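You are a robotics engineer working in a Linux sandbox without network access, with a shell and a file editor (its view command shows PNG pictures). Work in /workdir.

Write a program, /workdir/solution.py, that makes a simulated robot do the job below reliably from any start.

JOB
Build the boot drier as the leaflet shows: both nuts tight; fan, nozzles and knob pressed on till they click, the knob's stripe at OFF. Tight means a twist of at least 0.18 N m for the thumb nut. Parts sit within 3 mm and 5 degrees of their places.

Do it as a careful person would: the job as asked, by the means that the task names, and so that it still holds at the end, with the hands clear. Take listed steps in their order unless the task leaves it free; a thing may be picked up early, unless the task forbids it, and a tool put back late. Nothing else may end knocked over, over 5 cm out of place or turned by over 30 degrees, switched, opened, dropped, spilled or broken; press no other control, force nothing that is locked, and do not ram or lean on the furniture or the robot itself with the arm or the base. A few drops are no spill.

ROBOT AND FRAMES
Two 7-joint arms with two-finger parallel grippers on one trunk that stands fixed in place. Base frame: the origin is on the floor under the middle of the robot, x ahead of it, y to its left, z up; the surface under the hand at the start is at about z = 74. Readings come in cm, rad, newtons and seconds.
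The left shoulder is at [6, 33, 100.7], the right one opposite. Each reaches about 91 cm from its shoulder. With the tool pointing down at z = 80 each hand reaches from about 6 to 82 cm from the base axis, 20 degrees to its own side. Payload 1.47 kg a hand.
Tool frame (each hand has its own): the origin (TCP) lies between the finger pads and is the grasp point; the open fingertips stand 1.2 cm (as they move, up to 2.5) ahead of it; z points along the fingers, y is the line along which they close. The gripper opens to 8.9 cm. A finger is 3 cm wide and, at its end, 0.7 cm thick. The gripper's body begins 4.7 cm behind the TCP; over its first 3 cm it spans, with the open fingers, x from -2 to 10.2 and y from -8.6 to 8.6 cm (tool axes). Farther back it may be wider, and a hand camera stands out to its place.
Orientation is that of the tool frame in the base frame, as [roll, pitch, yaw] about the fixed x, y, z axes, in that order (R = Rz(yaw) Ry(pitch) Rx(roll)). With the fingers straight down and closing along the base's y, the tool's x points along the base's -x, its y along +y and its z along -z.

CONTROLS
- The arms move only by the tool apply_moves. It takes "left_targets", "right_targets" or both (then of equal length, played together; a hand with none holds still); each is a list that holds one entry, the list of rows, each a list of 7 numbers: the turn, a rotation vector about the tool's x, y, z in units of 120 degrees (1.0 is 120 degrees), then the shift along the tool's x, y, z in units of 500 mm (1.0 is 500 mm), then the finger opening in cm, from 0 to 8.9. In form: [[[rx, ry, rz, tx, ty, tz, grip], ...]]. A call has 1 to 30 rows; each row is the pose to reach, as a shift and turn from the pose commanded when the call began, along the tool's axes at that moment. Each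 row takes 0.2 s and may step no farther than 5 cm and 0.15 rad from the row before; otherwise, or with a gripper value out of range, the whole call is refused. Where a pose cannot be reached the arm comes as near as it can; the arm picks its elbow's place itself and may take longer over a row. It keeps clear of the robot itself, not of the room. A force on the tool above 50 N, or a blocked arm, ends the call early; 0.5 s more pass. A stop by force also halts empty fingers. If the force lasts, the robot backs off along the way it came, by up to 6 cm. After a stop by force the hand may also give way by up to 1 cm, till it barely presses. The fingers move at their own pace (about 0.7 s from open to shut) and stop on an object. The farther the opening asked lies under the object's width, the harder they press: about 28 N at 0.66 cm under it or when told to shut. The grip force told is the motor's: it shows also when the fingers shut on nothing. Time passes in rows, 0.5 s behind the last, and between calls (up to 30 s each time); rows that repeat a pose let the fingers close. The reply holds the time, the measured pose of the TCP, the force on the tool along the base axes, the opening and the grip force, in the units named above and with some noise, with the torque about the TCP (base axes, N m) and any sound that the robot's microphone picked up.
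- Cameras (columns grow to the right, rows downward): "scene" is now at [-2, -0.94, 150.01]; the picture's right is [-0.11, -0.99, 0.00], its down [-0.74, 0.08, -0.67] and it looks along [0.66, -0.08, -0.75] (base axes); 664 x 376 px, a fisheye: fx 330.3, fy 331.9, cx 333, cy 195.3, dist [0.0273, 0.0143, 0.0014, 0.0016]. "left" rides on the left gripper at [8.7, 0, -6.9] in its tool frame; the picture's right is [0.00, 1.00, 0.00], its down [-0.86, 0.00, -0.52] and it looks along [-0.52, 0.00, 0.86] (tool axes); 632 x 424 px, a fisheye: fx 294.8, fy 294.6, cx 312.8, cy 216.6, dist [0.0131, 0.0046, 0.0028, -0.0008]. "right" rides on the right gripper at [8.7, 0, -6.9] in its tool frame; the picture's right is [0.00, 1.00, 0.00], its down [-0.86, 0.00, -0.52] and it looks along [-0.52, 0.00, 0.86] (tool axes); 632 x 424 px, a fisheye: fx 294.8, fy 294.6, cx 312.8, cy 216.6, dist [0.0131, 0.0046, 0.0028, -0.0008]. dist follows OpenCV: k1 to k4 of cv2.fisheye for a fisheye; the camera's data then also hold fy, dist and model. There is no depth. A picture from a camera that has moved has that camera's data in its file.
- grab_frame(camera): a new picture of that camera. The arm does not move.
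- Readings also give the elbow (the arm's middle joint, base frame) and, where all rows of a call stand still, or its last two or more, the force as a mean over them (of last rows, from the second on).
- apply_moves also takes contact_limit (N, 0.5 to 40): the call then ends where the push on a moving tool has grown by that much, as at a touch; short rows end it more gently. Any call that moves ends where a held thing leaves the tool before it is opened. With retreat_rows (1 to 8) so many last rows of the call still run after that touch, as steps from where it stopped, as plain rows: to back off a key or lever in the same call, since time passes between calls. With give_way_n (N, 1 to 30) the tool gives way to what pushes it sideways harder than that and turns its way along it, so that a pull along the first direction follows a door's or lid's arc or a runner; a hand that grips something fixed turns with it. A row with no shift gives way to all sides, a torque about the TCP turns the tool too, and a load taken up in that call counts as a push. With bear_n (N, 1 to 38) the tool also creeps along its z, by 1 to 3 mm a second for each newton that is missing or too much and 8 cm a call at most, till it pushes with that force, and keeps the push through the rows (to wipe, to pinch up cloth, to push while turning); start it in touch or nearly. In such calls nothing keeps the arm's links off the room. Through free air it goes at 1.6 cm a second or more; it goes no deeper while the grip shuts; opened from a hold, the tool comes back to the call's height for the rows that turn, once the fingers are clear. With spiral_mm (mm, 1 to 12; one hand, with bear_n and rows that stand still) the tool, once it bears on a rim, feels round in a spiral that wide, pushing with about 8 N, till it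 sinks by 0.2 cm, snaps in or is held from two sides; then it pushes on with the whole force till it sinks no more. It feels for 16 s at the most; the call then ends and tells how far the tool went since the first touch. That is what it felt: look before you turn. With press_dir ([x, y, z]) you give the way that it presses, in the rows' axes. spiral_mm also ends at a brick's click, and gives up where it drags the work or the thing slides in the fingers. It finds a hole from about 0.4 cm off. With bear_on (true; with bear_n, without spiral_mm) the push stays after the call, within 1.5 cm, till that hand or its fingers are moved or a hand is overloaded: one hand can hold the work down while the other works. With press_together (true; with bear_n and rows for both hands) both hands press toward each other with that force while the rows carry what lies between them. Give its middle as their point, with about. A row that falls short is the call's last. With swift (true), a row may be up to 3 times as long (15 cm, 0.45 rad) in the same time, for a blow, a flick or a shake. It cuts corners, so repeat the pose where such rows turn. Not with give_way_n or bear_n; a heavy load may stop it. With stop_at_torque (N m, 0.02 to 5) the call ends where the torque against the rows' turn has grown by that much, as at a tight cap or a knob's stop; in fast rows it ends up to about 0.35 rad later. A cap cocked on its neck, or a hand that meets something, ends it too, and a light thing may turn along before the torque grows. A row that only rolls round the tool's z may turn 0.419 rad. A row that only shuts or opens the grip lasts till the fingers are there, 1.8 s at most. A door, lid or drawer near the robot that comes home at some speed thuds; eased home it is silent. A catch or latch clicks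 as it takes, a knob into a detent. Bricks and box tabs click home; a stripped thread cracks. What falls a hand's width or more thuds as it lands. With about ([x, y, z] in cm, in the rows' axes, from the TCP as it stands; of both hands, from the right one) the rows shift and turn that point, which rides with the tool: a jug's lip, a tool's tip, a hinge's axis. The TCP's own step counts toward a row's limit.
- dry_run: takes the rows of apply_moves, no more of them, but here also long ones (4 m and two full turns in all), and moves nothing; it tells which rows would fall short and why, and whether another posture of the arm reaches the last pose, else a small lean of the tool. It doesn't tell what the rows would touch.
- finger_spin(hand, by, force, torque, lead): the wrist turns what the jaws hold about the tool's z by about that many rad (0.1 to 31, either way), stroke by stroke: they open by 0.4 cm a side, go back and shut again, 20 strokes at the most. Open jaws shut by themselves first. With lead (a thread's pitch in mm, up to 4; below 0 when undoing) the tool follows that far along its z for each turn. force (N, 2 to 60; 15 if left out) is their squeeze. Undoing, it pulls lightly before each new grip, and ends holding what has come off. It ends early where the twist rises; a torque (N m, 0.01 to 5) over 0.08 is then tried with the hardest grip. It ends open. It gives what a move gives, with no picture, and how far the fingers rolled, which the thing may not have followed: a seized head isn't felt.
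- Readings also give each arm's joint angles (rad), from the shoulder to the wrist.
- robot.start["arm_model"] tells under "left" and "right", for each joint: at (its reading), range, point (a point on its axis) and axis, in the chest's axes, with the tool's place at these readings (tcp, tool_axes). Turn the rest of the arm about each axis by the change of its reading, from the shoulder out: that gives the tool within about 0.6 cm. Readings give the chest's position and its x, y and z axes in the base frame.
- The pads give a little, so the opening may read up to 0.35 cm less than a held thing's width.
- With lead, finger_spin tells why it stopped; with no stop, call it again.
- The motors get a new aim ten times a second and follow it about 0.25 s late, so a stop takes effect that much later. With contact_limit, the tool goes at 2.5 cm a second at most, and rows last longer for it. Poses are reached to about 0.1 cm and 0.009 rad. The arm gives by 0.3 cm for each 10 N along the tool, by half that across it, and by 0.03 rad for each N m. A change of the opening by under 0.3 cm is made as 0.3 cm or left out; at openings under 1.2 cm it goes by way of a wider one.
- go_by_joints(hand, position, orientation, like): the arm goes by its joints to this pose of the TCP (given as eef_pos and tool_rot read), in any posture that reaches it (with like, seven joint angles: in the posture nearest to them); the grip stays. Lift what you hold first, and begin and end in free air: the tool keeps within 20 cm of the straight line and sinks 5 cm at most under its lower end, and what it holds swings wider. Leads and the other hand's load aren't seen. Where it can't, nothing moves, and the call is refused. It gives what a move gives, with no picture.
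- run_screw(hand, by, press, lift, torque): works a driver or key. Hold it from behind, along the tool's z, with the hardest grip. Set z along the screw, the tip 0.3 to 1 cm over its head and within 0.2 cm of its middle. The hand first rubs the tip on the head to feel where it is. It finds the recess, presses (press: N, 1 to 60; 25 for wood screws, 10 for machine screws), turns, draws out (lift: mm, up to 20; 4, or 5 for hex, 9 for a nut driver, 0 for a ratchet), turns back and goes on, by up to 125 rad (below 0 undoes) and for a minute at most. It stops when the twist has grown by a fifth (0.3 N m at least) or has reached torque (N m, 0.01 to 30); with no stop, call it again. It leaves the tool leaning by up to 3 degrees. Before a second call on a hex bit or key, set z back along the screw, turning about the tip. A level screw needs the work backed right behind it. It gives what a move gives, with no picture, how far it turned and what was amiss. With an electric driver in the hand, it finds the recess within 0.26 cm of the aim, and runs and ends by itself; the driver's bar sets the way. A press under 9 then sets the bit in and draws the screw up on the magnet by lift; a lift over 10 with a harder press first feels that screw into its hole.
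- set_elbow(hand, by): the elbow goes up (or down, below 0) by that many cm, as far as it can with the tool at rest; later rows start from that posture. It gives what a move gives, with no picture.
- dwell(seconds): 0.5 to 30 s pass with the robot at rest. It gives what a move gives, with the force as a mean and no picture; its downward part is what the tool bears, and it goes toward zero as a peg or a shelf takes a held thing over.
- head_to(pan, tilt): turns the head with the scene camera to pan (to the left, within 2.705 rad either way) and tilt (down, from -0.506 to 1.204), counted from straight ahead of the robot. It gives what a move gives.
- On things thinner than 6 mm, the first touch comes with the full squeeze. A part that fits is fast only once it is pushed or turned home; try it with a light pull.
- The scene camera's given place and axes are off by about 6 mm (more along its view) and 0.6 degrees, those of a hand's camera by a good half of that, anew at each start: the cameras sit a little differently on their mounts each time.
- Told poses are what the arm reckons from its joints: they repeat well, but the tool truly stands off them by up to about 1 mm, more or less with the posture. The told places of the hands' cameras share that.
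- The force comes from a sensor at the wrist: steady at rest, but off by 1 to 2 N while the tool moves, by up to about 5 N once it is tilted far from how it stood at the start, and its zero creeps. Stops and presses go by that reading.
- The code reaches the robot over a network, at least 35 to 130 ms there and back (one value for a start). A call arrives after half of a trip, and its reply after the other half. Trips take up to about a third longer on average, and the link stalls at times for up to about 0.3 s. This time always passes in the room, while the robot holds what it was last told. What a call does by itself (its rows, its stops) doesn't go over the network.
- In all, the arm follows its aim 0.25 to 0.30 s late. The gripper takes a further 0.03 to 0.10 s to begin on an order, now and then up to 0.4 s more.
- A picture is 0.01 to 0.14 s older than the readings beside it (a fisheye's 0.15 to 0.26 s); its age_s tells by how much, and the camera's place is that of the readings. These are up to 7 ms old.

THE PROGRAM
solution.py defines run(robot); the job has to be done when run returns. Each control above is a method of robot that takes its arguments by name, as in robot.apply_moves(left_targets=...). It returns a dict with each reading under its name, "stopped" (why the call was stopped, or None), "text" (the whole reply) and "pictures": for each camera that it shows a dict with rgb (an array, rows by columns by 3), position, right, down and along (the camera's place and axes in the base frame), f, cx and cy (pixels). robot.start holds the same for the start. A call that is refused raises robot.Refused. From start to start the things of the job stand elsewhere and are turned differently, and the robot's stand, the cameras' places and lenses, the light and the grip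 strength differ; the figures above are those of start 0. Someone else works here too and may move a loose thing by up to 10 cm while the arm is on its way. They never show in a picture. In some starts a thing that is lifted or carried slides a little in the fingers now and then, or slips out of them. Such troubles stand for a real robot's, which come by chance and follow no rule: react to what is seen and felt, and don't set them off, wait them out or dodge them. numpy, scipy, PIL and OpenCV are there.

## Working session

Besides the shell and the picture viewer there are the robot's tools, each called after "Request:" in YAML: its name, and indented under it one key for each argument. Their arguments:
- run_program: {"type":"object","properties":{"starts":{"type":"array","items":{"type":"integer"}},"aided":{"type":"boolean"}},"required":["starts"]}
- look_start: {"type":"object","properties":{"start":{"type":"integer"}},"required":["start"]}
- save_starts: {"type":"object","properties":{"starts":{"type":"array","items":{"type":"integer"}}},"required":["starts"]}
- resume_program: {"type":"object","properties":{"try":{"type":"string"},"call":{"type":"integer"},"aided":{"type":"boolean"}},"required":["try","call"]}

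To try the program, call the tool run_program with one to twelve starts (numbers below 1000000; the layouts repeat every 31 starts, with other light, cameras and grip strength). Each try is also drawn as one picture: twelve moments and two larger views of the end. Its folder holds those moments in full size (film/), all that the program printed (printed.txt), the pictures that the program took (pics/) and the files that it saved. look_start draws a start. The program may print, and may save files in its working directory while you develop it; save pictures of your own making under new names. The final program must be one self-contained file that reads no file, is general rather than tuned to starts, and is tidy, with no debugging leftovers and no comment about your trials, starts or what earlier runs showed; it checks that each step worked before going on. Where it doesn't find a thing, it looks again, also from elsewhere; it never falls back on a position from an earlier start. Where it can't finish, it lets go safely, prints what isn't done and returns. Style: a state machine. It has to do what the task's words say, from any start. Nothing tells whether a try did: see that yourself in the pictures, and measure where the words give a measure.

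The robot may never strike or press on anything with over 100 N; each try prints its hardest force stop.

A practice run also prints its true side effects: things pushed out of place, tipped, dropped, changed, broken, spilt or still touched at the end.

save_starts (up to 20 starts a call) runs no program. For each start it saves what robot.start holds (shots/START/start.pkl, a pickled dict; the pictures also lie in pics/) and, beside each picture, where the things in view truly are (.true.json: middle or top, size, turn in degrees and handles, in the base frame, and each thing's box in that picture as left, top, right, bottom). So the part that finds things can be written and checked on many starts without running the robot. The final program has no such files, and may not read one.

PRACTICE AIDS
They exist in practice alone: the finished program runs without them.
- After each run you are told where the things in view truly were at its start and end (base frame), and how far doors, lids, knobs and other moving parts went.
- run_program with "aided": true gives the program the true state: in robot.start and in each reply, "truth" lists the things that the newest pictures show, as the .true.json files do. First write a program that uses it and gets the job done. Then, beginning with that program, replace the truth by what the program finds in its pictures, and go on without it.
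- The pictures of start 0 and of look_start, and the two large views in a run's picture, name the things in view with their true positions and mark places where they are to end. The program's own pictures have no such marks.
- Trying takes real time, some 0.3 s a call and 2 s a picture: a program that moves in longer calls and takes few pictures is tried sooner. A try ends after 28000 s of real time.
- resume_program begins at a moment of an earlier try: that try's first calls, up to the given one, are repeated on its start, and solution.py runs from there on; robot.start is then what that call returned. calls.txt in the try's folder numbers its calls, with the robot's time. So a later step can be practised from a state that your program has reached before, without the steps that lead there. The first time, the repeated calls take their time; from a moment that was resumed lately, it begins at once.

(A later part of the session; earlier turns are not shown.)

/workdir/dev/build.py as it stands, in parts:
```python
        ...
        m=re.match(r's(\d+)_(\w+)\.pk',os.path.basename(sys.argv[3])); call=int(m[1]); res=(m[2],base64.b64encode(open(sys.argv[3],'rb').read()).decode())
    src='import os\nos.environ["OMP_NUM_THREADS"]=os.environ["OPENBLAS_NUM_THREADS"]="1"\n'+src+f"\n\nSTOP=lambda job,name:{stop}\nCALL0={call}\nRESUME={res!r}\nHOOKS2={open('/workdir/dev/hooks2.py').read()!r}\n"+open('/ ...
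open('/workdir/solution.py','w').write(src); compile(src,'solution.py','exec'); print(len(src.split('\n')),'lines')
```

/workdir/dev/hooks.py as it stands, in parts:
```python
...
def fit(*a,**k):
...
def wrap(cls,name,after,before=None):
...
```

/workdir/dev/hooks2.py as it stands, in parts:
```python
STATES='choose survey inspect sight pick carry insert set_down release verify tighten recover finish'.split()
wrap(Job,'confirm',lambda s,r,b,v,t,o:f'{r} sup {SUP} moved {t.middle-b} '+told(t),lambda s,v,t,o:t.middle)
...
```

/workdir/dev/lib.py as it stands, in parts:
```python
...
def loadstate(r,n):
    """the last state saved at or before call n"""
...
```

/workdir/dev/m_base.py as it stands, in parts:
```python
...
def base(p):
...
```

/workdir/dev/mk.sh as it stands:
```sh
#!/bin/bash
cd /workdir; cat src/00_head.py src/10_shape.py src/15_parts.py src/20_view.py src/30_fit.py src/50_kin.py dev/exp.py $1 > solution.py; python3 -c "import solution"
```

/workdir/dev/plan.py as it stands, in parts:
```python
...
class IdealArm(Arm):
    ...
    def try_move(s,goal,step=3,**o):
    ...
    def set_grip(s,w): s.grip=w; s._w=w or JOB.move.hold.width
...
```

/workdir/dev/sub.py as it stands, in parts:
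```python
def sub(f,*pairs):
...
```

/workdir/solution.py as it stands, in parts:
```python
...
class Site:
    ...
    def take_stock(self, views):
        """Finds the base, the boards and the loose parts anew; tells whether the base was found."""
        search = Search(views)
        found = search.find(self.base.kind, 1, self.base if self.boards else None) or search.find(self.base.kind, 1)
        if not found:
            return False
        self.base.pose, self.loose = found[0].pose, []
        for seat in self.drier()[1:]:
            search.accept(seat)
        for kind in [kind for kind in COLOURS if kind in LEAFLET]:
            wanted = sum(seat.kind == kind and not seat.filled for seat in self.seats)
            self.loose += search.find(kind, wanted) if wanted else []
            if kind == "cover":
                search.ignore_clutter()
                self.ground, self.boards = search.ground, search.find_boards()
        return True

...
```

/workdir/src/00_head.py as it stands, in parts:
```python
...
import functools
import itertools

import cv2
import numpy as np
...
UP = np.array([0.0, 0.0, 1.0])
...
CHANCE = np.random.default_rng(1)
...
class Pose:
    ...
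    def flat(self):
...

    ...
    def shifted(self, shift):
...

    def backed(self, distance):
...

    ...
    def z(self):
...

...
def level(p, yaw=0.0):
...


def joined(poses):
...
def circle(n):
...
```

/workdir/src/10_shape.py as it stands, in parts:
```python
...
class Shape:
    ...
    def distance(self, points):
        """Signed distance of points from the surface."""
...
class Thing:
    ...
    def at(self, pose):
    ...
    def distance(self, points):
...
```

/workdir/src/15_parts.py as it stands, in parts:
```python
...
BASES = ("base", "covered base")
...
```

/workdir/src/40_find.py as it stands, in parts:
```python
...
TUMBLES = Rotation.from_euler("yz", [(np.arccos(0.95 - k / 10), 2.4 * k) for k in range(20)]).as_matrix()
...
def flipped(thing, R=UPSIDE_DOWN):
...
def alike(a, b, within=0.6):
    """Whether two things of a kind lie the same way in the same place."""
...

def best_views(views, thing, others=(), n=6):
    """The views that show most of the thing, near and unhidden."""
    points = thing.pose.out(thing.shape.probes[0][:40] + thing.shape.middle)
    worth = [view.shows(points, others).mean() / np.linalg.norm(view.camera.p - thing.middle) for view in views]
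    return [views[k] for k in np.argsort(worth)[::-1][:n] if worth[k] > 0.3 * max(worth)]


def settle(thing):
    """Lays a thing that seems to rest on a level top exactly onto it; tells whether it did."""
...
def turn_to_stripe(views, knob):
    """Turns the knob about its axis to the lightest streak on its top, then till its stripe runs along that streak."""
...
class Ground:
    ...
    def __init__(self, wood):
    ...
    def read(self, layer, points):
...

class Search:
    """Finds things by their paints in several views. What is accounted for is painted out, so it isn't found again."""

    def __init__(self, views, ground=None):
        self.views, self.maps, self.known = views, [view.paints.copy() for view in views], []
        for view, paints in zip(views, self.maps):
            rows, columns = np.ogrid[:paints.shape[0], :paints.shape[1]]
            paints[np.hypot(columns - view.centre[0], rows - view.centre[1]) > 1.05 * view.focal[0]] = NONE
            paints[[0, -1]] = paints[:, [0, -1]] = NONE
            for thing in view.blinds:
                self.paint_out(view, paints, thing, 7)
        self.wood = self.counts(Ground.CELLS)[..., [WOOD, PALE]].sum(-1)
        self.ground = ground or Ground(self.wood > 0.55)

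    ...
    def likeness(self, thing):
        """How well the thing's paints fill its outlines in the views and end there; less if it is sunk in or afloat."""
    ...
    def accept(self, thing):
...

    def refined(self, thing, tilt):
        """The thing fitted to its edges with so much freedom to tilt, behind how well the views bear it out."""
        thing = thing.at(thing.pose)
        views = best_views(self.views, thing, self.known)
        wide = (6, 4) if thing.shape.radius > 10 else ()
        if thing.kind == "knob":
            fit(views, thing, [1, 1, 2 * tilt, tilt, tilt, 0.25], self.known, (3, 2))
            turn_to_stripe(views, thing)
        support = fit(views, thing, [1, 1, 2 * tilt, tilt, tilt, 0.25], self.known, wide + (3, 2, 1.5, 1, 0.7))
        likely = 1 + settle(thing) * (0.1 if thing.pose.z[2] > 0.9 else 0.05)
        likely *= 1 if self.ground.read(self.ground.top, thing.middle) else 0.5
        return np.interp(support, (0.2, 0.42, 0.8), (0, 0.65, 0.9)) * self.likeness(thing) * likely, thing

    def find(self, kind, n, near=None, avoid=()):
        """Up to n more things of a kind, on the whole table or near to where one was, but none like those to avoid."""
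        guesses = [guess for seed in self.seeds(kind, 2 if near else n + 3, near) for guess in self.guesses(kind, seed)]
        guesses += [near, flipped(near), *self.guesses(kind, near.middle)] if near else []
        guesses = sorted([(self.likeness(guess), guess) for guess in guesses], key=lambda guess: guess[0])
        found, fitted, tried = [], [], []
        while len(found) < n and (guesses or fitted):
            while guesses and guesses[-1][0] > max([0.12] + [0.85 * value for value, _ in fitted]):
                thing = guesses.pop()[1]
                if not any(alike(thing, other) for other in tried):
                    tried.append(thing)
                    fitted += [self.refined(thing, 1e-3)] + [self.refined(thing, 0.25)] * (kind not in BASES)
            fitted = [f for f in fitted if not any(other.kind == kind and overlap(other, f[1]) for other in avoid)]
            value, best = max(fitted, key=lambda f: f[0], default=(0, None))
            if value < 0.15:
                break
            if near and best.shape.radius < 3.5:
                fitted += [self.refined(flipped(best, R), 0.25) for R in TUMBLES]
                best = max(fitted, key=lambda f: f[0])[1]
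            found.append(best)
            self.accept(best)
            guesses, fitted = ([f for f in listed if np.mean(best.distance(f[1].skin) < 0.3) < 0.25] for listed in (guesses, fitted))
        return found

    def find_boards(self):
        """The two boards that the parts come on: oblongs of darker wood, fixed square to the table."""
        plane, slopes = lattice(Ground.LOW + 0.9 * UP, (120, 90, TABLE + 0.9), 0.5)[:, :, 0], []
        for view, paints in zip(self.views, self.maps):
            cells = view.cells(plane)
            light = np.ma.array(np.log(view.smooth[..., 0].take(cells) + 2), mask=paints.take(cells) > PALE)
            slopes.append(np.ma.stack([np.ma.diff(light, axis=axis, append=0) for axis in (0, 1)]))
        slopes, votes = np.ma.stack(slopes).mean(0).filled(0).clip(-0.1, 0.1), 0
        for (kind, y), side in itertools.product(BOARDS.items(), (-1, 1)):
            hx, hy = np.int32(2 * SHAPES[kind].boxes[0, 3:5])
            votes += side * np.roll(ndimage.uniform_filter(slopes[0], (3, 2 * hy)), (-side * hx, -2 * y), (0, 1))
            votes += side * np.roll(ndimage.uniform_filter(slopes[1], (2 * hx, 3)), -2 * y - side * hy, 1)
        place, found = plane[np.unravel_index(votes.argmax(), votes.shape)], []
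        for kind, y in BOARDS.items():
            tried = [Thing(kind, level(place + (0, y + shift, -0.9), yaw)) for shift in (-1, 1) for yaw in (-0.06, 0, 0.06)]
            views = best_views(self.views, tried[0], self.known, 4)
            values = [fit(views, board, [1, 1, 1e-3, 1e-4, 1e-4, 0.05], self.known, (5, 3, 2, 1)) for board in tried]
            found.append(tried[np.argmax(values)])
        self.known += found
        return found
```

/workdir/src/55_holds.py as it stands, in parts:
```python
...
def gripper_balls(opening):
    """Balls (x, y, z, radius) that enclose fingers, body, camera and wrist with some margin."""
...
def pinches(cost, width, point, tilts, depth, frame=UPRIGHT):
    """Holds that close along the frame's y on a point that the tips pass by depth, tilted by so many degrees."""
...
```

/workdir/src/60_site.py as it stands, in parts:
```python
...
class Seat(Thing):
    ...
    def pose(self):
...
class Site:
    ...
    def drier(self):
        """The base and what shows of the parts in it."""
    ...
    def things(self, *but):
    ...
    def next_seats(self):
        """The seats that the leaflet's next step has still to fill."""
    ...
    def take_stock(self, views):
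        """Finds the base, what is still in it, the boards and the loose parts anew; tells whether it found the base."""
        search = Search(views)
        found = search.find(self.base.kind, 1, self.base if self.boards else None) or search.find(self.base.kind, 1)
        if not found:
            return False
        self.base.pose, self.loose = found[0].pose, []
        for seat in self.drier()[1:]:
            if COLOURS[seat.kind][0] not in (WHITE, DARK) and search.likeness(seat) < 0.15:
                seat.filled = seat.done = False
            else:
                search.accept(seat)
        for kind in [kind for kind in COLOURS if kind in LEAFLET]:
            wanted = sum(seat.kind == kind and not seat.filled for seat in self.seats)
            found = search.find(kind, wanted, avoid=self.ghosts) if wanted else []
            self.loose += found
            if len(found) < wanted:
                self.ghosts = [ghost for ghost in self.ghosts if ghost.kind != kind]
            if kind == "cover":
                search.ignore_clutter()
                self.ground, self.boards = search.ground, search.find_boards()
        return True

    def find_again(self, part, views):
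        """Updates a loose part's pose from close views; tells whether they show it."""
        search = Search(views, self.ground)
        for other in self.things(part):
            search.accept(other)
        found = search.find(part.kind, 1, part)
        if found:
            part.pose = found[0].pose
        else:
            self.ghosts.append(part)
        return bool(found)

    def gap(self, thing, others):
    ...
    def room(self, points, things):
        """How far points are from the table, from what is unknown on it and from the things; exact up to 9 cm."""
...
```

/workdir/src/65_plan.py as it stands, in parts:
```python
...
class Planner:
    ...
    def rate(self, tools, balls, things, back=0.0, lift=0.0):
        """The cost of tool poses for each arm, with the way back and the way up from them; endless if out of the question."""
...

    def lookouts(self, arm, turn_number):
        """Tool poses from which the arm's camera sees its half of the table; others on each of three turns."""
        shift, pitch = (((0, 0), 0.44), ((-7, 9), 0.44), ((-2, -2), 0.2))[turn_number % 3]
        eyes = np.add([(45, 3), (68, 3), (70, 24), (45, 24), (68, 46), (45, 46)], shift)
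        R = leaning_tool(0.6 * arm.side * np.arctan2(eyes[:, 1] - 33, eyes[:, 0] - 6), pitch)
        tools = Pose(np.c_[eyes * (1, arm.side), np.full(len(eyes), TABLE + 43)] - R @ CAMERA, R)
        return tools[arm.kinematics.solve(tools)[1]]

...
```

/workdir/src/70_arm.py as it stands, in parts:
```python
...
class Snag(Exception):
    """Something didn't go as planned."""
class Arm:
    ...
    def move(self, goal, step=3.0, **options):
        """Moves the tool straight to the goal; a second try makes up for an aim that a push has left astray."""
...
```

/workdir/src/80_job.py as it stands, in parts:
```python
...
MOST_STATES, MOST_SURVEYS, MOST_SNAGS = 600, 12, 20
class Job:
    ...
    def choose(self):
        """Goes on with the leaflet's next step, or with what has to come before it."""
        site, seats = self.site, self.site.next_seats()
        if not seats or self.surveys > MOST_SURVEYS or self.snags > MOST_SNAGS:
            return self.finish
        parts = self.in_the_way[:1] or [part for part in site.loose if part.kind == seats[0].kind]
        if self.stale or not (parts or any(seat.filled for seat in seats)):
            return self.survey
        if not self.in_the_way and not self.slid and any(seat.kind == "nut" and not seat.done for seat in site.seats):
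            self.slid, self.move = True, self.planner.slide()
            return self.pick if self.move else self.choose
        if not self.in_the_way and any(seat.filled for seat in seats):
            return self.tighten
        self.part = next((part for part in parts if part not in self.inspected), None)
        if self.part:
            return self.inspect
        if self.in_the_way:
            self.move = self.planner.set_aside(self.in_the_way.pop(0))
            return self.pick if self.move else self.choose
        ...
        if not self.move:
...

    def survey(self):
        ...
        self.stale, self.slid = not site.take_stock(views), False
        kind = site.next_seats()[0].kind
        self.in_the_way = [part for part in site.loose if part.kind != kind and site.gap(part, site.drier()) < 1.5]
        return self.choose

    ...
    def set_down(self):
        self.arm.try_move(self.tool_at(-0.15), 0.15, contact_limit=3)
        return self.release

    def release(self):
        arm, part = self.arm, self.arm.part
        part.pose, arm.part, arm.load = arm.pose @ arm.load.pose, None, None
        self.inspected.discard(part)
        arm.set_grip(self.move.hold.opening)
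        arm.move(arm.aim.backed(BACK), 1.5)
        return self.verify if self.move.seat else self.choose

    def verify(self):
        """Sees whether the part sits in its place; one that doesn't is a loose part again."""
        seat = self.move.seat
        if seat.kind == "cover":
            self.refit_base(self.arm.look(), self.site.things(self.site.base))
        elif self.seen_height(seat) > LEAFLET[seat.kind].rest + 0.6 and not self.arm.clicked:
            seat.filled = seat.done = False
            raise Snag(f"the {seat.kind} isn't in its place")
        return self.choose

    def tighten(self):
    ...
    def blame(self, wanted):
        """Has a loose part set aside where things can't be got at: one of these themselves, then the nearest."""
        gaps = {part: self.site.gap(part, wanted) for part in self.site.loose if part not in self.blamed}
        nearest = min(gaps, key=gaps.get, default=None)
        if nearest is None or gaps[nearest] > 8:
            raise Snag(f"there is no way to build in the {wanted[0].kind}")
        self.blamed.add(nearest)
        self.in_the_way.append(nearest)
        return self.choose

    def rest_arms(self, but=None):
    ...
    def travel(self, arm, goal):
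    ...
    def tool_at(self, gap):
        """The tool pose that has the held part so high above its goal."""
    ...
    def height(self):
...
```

```bash
cd /workdir; python3 - <<'E'
exec(open('dev/sub.py').read())
s=open('src/40_find.py').read()
a=s.index('    def refined(self, thing, tilt):'); b=s.index('    def find_boards(self):')
s=s[:a]+'''    def refined(self, thing, tilt):
        """The thing fitted to its edges with so much freedom to tilt, as a Find."""
        thing = thing.at(thing.pose)
        views = best_views(self.views, thing, self.known)
        wide = (6, 4) if thing.shape.radius > 10 else ()
        if thing.kind == "knob":
            fit(views, thing, [1, 1, 2 * tilt, tilt, tilt, 0.25], self.known, (3, 2))
            turn_to_stripe(views, thing)
        support = fit(views, thing, [1, 1, 2 * tilt, tilt, tilt, 0.25], self.known, wide + (3, 2, 1.5, 1, 0.7))
        trust = np.interp(support, (0.2, 0.42, 0.8), (0, 0.65, 0.9))
        trust *= 1 + settle(thing) * (0.1 if thing.pose.z[2] > 0.9 else 0.05)
        trust *= 1 if self.ground.read(self.ground.top, thing.middle) else 0.5
        trust *= 1.3 if any(overlap(thing, hint) for hint in self.hints) else 1
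        trust *= not any(overlap(thing, ghost) for ghost in self.ghosts)
        return Find(trust * self.likeness(thing), trust, thing)

    def find(self, kind, n, near=None):
        """Up to n more things of a kind, on the whole table or near to where one was."""
        seeds = self.seeds(kind, 2, near) + [near.middle] if near else self.seeds(kind, n + 3, None)
        guesses = [guess for seed in seeds for guess in self.guesses(kind, seed)]
        guesses += [hint for hint in self.hints if hint.kind == kind] + ([flipped(near)] if near else [])
        guesses = sorted([Find(self.likeness(guess), 1, guess) for guess in guesses], key=WORTH)
        found, fitted, tried = [], [], []
        while len(found) < n and (guesses or fitted):
            while guesses and guesses[-1].worth > max([0.12] + [0.7 * find.worth for find in fitted]):
                thing = guesses.pop().thing
                if not any(alike(thing, other) for other in tried):
                    tried.append(thing)
                    fitted += [self.refined(thing, 1e-3)] + [self.refined(thing, 0.25)] * (kind not in BASES)
            if max(map(WORTH, fitted), default=0) < 0.15:
                break
            if near and near.shape.radius < 3.5:
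                fitted += [self.refined(flipped(max(fitted, key=WORTH).thing, R), 0.25) for R in TUMBLES]
            found.append(max(fitted, key=WORTH).thing)
            self.accept(found[-1])
            if len(found) < n:
                guesses, fitted = (self.rest_of(finds, found[-1]) for finds in (guesses, fitted))
        return found

    def rest_of(self, finds, taken):
        """The finds that are left when a thing is taken, at their new worth."""
        finds = [find for find in finds if find.worth > 0.1 and not overlap(find.thing, taken)]
        return sorted([Find(trust * self.likeness(thing), trust, thing) if np.linalg.norm(thing.middle - taken.middle) < 12
                       else Find(worth, trust, thing) for worth, trust, thing in finds], key=WORTH)

'''+s[b:]
open('src/40_find.py','w').write(s)
sub('src/40_find.py','''def best_views(''','''def overlap(a, b):
    """Whether two things are of a kind and take up much the same room."""
    return a.kind == b.kind and np.mean(b.distance(a.skin) < 0.3) > 0.25


def best_views(''','''    def __init__(self, views, ground=None):
        self.views, self.maps, self.known = views, [view.paints.copy() for view in views], []
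''','''    def __init__(self, views, hints=(), ghosts=(), ground=None):
        self.views, self.maps, self.known = views, [view.paints.copy() for view in views], []
        self.hints, self.ghosts = hints, ghosts  # things that were seen before, and those of them that weren't there
''','''class Search:
''','''# A thing that may be there: its worth is the trust in its edges and its place times the likeness of its paints.
Find = collections.namedtuple("Find", "worth trust thing")
WORTH = operator.attrgetter("worth")


class Search:
''')
sub('src/00_head.py','import itertools\n','import itertools\nimport operator\n')
sub('src/60_site.py','''        search = Search(views)
        found = search.find(self.base.kind, 1, self.base if self.boards else None) or search.find(self.base.kind, 1)
''','''        search = Search(views, self.things() if self.boards else (), self.ghosts)
        found = search.find(self.base.kind, 1)
''','search.find(kind, wanted, avoid=self.ghosts)','search.find(kind, wanted)','search = Search(views, self.ground)','search = Search(views, [part], (), self.ground)')
sub('src/65_plan.py','''    def lookouts(self''','''    def drag(self, part):
        """An arm, a tool pose with the shut fingertips on top of the part, and a shift that draws it into the open."""
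        site, others = self.site, self.site.things(part)
        column = part.middle + np.outer(np.arange(8, -1, -0.1), UP)
        top = level(column[np.argmax(part.distance(column) < 0)], circle(12))
        touches = joined([hold.tool for x in (0, -0.9, 0.9) for hold in pinches(0, 0, (x, 0, 0), (0, 20), -0.3)])
        tools, balls = (top[:, None] @ touches).flat(), gripper_balls(0)

        def openness(shift):
            path = part.skin + UP + np.multiply.outer((0.3, 0.6, 1), shift)[:, None]
            gaps = [min([4] + [other.distance(skin).min() for other in others if other not in site.boards]) for skin in path]
            clear = site.room(path, others).min() > -0.2 and site.ground.read(site.ground.inland, part.middle + shift) > 3
            return sum(gaps) + CHANCE.uniform() if clear else 0

        shifts = [(openness(shift), shift) for shift in 5 * level(0 * UP, circle(16)).R[:, 0]]
        for worth, shift in sorted(shifts, key=lambda option: -option[0]):
            costs = self.rate(tools, balls, others, 3, 3) + self.rate(tools.shifted(shift), balls, others, 3, 3)
            hand, k = np.unravel_index(costs.argmin(), costs.shape)
            if worth > 0 and costs.min() < np.inf:
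                return self.arms[hand], tools[k], shift
        raise Snag(f"there is no way to get at the {part.kind}")

    def lookouts(self''')
sub('src/80_job.py','''        if not seats or self.surveys > MOST_SURVEYS or self.snags > MOST_SNAGS:
            return self.finish
        parts = self.in_the_way[:1] or [part for part in site.loose if part.kind == seats[0].kind]
        if self.stale or not (parts or any(seat.filled for seat in seats)):
            return self.survey
''','''        if not (seats or self.stale) or self.surveys > MOST_SURVEYS or self.snags > MOST_SNAGS:
            return self.finish
        if self.stale:
            return self.survey
        parts = self.in_the_way[:1] or [part for part in site.loose if part.kind == seats[0].kind]
        if not (parts or any(seat.filled for seat in seats)):
            return self.survey
''','''        kind = site.next_seats()[0].kind
        self.in_the_way = [part for part in site.loose if part.kind != kind and site.gap(part, site.drier()) < 1.5]
''','''        due = {seat.kind for seat in site.next_seats()}
        self.in_the_way = [part for part in site.loose if part.kind not in due and site.gap(part, site.drier()) < 1.5]
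''','''        self.arm.try_move(self.tool_at(-0.15), 0.15, contact_limit=3)
        return self.release
''','''        self.arm.try_move(self.tool_at(-0.15), 0.15, contact_limit=3)
        if self.height() > 0.5 and self.snags < MOST_SNAGS / 2:
            raise Snag(f"something is in the way under the {self.arm.part.kind}")
        return self.release

    def drag(self):
        """Draws a part that the fingers can't get round into the open, with their shut tips on its top."""
        arm, tool, shift = self.planner.drag(self.part)
        arm.set_grip(0)
        self.travel(arm, tool.backed(3))
        if not arm.try_move(tool.shifted(-UP), 0.3, contact_limit=2):
            arm.try_move(arm.aim.shifted(shift), 0.4, bear_n=4, press_dir=(-arm.aim.R[2]).tolist())
        arm.move(arm.pose.backed(3), 1.5)
        self.inspected.discard(self.part)
        self.blamed.clear()
        self.snags += 1
        return self.choose
''','''            raise Snag(f"the {seat.kind} isn't in its place")
''','''            raise Snag(f"the {seat.kind} isn't in its place")
        self.stale = not self.site.next_seats()
''','''        """Sees whether the part sits in its place; one that doesn't is a loose part again."""''',
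'''        """Sees whether the part sits in its place; after the last one the whole drier is to be looked over."""''',
'''        """Has a loose part set aside where things can't be got at: one of these themselves, then the nearest."""
        gaps = {part: self.site.gap(part, wanted) for part in self.site.loose if part not in self.blamed}
        nearest = min(gaps, key=gaps.get, default=None)
        if nearest is None or gaps[nearest] > 8:
            raise Snag(f"there is no way to build in the {wanted[0].kind}")
        self.blamed.add(nearest)
        self.in_the_way.append(nearest)
        return self.choose
''','''        """Where things can't be got at, has one of them or a part near them set aside, or at last one dragged free."""
        gaps = {part: self.site.gap(part, wanted) for part in self.site.loose if part not in self.blamed}
        nearest, self.part = min(gaps, key=gaps.get, default=None), wanted[0]
        if nearest and gaps[nearest] < 7:
            self.blamed.add(nearest)
            self.in_the_way.append(nearest)
            return self.choose
        if self.part in self.site.loose:
            return self.drag
        raise Snag(f"there is no way to get at the {self.part.kind}")
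''')
sub('dev/hooks2.py',"set_down release","set_down drag release")
E
cat dev/t2.py; cat dev/allplan.sh; sed -n 1,60p dev/plan.py
```

```text
exec(open('/workdir/dev/lib.py').read())
for a in sys.argv[1:]:
    t0=time.time(); n=int(a.split('start')[-1]); V=runsurvey(a) if 'start' in a else survey(n)[0]
    site=Site(); site.take_stock(V); print(a,f'{time.time()-t0:.0f}s',score(site,n),flush=True)
(DBG=1 python3 dev/plan.py 31 32 33 34 35 36 37 38 39 40 41 42 43 44 > /tmp/a.txt 2>&1 & DBG=1 python3 dev/plan.py 45 46 47 49 50 51 53 55 56 57 58 59 60 > /tmp/b.txt 2>&1; wait); cat /tmp/a.txt /tmp/b.txt | sed -E 's/ [a-z]{3}[LR](0\/0|15\/15)c[0-4]//g' | cut -c1-400
"""ideal execution of the state machine on the found layouts"""
exec(open('/workdir/dev/lib.py').read())
START=pickle.load(open('/workdir/shots/0/start.pkl','rb'))
class Fake:
    start=START
    class Refused(Exception): pass
class IdealArm(Arm):
    def __init__(s,robot,hand):
        s._p=Pose(START[hand+'_eef_pos'],Rotation.from_euler('xyz',START[hand+'_tool_rot']).as_matrix()); s._q=np.array(START[hand+'_joint angles']); s._w=WIDE
        super().__init__(robot,hand); s.camera=1; s.reply={**START,'stopped':None}
    pose=property(lambda s:s._p); joints=property(lambda s:s._q); opening=property(lambda s:s._w)
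    def try_move(s,goal,step=3,**o):
        q,ok=s.kinematics.track(s._q[None],goal.flat(),20); s._q=q[0]; s._p=s.aim=goal
        if not ok[0]: LOG.append('!short')
        return True
    def jump(s,goal,q): s._p=s.aim=goal; s._q=q; HIGH.append(goal.p[2]); return True
    def set_grip(s,w): s.grip=w; s._w=w or JOB.move.hold.width
    def press(s,*a,**k): s.clicked=True
    def spin(s,*a): s.reply['stopped']=None; return True
    def look(s): return None
Arm=IdealArm
class Ideal(Job):
    def survey(s):
        site=s.site; s.surveys+=1
        if s.surveys==1:
            T=[Thing(k,Pose(p,R)) for k,p,R in pickle.load(open(f'/workdir/dev/found/{N}.pkl','rb'))]
            site.base.pose=T[0].pose; site.boards=[t for t in T if t.kind in BOARDS]; site.loose=[t for t in T[1:] if t.kind not in BOARDS]
            site.ground.__dict__.update(pickle.load(open(f'/workdir/dev/found/g{N}.pkl','rb')))
            TR=truths(N)
            for t in list(site.loose):
                _,c,y,tilt=min((x for x in TR if x[0]==t.kind),key=lambda x:np.linalg.norm(x[1]-t.middle)); mine=np.degrees(angle_between(t.pose.z,UP))
                if t.kind in('nut','knob') and tilt<3: t.pose=level(c,np.radians(y))@Pose(-t.shape.middle); settle(t)
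                elif t.kind!='filter' and abs(180-mine-tilt)<abs(mine-tilt)-20: t.pose=flipped(t).pose; t.pose=t.pose.shifted(c-t.middle)
        else: s.snags+=8
        s.stale=s.slid=False; kind=site.next_seats()[0].kind
        s.in_the_way=[p for p in site.loose if p.kind!=kind and site.gap(p,site.drier())<1.5]
        return s.choose
    def confirm(s,*a): return True
    def refit_load(s,v): return s.arm.load.at(s.arm.pose@s.arm.load.pose)
    def refit_base(s,*a): pass
    def refit_seat(s,v,h,place): return s.site.base.pose@place
    def seen_height(s,seat,*a): return 0.
    def set_down(s): s.arm.try_move(s.tool_at(0)); return s.release
    def pick(s):
        m=s.move; a,b=[np.degrees(angle_between((p@m.hold.tool).z,-UP)) for p in(m.start,m.goal)]
        LOG.append(f"{m.part.kind[:3]}{m.arm.hand[0].upper()}{a:.0f}/{b:.0f}"+('' if m.seat else f">[{np.degrees(angle_between(m.goal.z,UP)):.0f} {m.goal.p[0]:.0f},{m.goal.p[1]:.0f}]")+f"c{COST[0]:.0f}"+('*' if m.hold.opening-m.hold.width<1 else '')+(f" by {np.linalg.norm(m.goal.p-m.start.p):.1f}" if m.part.kind in BASES else ''))
        return super().pick()
    def release(s):
        p=s.arm.part; r=super().release()
        if not s.move.seat and p.kind not in BASES:
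            z=p.skin[:,2].min(); p.pose=p.pose.shifted(((TABLE if z<74.8 else 74.9)-z)*UP)
        return r
    def tighten(s):
        r=super().tighten(); LOG.append(f'T{s.arm.hand[0].upper()}{s.arm.joints[3]:.1f}'); return r
_bi=Planner.build_in
def bi(s,parts,seats):
    m=_bi(s,parts,seats)
    if m is None and os.environ.get('DBG')=='2':
        H=holds_of(parts[0].kind); n=len(H)
        for p in parts+seats:
```

```bash
cd /workdir; sed -i 's/        s.stale=s.slid=False; kind=site.next_seats()\[0\].kind/        s.stale=s.slid=False; kind=(site.next_seats() or site.seats)[0].kind/; s/        else: s.snags+=8/        elif site.next_seats(): s.snags+=8/' dev/plan.py; (python3 dev/t2.py 31 32 33 34 35 36 37 38 39 40 41 42 43 44 > /tmp/a2.txt 2>&1 & python3 dev/t2.py 45 46 47 49 50 51 53 55 56 57 58 59 60 > /tmp/b2.txt 2>&1; wait); cat /tmp/a2.txt /tmp/b2.txt | cut -c1-250
```

```text
Still running in the background as job /tmp/bash_jobs.1000/516175633964 (pid 7112).
```

```bash
cd /workdir; cat /tmp/a2.txt /tmp/b2.txt | cut -c1-250; uptime; ps aux --sort=-%cpu | head -5 | cut -c1-150
```

```text
31 80s n=15 worst 0.17 filter at [37.73 29.78 74.9 ] err 0.17 tilt 88 vs 80
32 74s n=15 worst 0.26 
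33 67s n=15 worst 0.17 
34 71s n=15 worst 0.22 
35 80s n=15 worst 0.15 
36 74s n=15 worst 0.35 
37 89s n=15 worst 0.33 
38 94s n=15 worst 0.21 nozzle at [ 48.79 -10.89  77.3 ] err 0.90 tilt 0 vs 180
39 81s n=15 worst 0.30 filter at [32.71 40.16 75.61] err 1.01 tilt 90 vs 90
40 73s n=15 worst 0.28 
41 120s n=15 worst 0.31 
42 81s n=15 worst 0.27 
45 75s n=15 worst 0.23 
46 65s n=15 worst 0.24 
47 71s n=15 worst 0.26 
49 75s n=15 worst 0.27 
50 79s n=15 worst 0.32 
51 77s n=15 worst 0.37 
53 63s n=15 worst 0.19 
55 83s n=15 worst 0.23 
56 86s n=15 worst 0.35 
57 91s n=15 worst 0.34 
58 94s n=15 worst 0.30 
59 79s n=15 worst 0.42 cover at [65.43 36.21 77.15] err 0.48 tilt 0 vs 0
 14:49:21 up  9:13,  0 users,  load average: 2.02, 2.02, 1.61
USER       PID %CPU %MEM    VSZ   RSS TTY      STAT START   TIME COMMAND
root      3791  0.7  0.0      0     0 ?        I    08:52   2:33 [kdamond.0]
```

```bash
cd /workdir; sleep 100; tail -n 2 /tmp/a2.txt /tmp/b2.txt | cut -c1-200; sed -i 's/\[0.7 \* find.worth for find in fitted\]/[0.8 * find.worth for find in fitted]/' src/40_find.py; python3 - <<'E'
exec(open('dev/lib.py').read())
r='018_start15'
j=loadstate(r,160); p=[t for t in j.site.loose if t.kind=='filter'][0]
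for k in range(3):
    t0=time.time(); arm,tool,shift=j.planner.drag(p); print(arm.hand,tool.p,tool.z,tool.R[:,0],shift,time.time()-t0)
E
bash dev/allplan.sh
```

```text
==> /tmp/a2.txt <==
42 81s n=15 worst 0.27 
43 91s n=15 worst 0.23 nut at [ 36.17 -24.94  76.45] err 1.01 tilt 0 vs 0

==> /tmp/b2.txt <==
59 79s n=15 worst 0.42 cover at [65.43 36.21 77.15] err 0.48 tilt 0 vs 0
60 70s n=15 worst 0.20 
left [59.07 23.17 78.68] [ 0.  0. -1.] [-0. -1. -0.] [-1.91  4.62  0.  ] 0.3912475109100342
left [59.07 23.17 78.68] [ 0.  0. -1.] [-0. -1. -0.] [-1.91  4.62  0.  ] 0.3746604919433594
left [59.07 23.17 78.68] [ 0.  0. -1.] [-0. -1. -0.] [-1.91  4.62  0.  ] 0.4082162380218506
Still running in the background as job /tmp/bash_jobs.1000/261704c1cad2 (pid 7396).
```

```bash
cd /workdir; tail -n +12 /tmp/bash_jobs.1000/261704c1cad2/stdout | cut -c1-300
```

```text
32 L1 43s TR1.9 TL1.9 knoR0/0>[0 54,-51]c9 nozR15/75c5 nozR15/75c5 nozR15/75c9 nozR15/0>[90 55,-34]c21 nozR45/45c9 «OK»
33 L2 40s TL2.3 nutR15/15c5 TL1.7 nozL15/75c6 nozR15/75c6 nozL15/90c10 «Snag in carry: the left arm finds no free way» nozL15/75c8 «OK»
34 L3 46s nozR0/0>[90 58,-53]c11 filL30/60>[90 42,47]c27 filL45/45c7 TR2.0 TL1.8 nozR15/75c5 nozL0/90c7 nozR15/75c12 «OK»
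35 L4 34s fanL12/12c3 filL8/0c3 TR1.9 TL2.2 nozR15/75c5 nozR15/75c6 nozL15/75c7 «OK»
36 L5 36s TR1.8 TL1.8 nozL0/90c5 nozR15/90c9 «OK»
37 L6 40s TR1.5 TL1.7 nozR15/75c6 nozL13/90c11 «OK»
38 L7 56s nozR0/0>[180 65,-8]c7 TL1.6 TL2.4 nozL0/90c7 nozL15/90c9 nozR45/45>[90 57,-36]c23 nozR15/75c6 «OK»
39 L8 49s nozR4/15>[90 64,-52]c13* filL45/45>[90 44,28]c27 filL60/30c7 TL1.9 nutR15/15c5 TR1.9 knoR24/15c7 nozR0/90c6 nozL0/90c6 nozR15/75c10 «OK»
40 L9 44s filL30/30c5 TR1.8 TL1.9 nozL0/90c6 nozR15/90c10 «OK»
41 L10 49s nozR15/0>[90 69,-5]c9 filL30/30c6 TR2.1 nutR15/15c5 TL2.0 nozR30/60c8 nozL15/90c10 nozR30/0>[90 44,-38]c21 nozR45/45c8 «OK»
42 L11 51s nozR0/0>[90 44,-50]c9 TR1.9 TL1.9 nozR15/75c5 nozL15/75c6 nozR45/45c10 «OK»
43 L12 39s filL30/30c7 filL30/30c7 TR1.9 TL2.1 nozR15/75c6 nozL0/90c7 nozL15/75c7 nozR15/75c8 «OK»
44 L13 52s nozR0/0>[90 65,-52]c8 TR1.9 TL1.7 nozR0/90c6 nozR15/75c6 nozL0/90c9 «OK»
45 L14 66s TR1.8 TL1.8 nozR15/75c5 nozR15/75c6 nozL15/75c8 nozL15/90c12 «OK»
46 L15 36s basL0/0>[0 62,12]c0 by 4.6 TL2.0 nutR30/30c6 TL0.9 lonR30/30c3 nozL0/90c5 nozR15/75c6 «OK»
47 L16 43s nozL0/0>[90 57,43]c11 TR1.5 TR2.3 nozR0/90c6 nozR15/75c7 nozL15/75c7 nozR0/90c12 «OK»
49 L18 49s filL30/60>[90 51,16]c26 filR60/30c7 TR1.8 TL1.5 shoR0/90c6 nozR15/75c5 nozR15/75c5 nozR15/90c10 nozR30/0>[90 55,-34]c20 nozR15/75c6 «OK»
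50 L19 52s shoR3/45>[0 67,-38]c5 fanL2/12c2 TL2.0 nutR15/15c5 TL1.1 nozR15/75c5 nozL21/75c7 «OK»
51 L20 48s shoR0/60>[0 67,-38]c6 basL0/0>[0 58,3]c0 by 4.6 filL8/0c3 TL2.0 TL0.9 shoR0/90c7 nozR30/60c6 «OK»
53 L22 41s basL0/0>[0 60,3]c0 by 4.6 TL1.9 TL0.9 nozR15/75c5 nozL0/90c6 nozL45/45c7 «OK»
55 L24 45s nozR0/0>[90 52,-8]c10 TR1.5 TL1.9 knoR30/30c9 nozR5/75c5 nozR0/90c6 nozL15/90c10 «OK»
56 L25 36s filL23/30c4 covL7/0c1 TR1.8 TR2.3 nozR15/75c5 nozR0/90c6 nozR45/45c7 nozR15/90c12 «OK»
57 L26 39s covL24/24c3 TR1.4 TL1.0 knoR15/15c6 nozR15/75c5 nozR15/75c7 «OK»
58 L27 63s nozR15/0>[90 56,-53]c8 filL30/60>[90 54,55]c27 filL45/45c8 TR2.0 TL2.1 shoL15/75c7 nozR15/75c5 nozR0/90c5 nozR45/45c7 nozR0/0>[90 55,-25]c17 nozL45/45c7 «OK»
59 L28 54s filL30/60>[90 49,56]c27 filL60/30c7 TR1.6 TL1.8 knoR30/30c5 shoR30/30c4 nozR15/75c5 nozR30/60>[0 51,-22]c15 «OK»
60 L29 38s TL1.8 nutR60/30c10 TL1.0 nozR15/75c5 nozR15/75c5 nozR15/75c6 nozR45/45c8 «OK»
```

```bash
cd /workdir; cat > /tmp/p.py <<'E'
wrap(Planner,'drag',lambda s,r,b,*a:f'{r[0].hand} {r[1].p} shift {r[2]}')
E
cat /tmp/p.py >> dev/hooks2.py; python3 dev/build.py dev "COUNT['recover']>5 or COUNT['pick']>32 or COUNT['tighten']>5 or COUNT['survey']>6 or time.time()-T0>4800"
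```

```text
1956 lines
```

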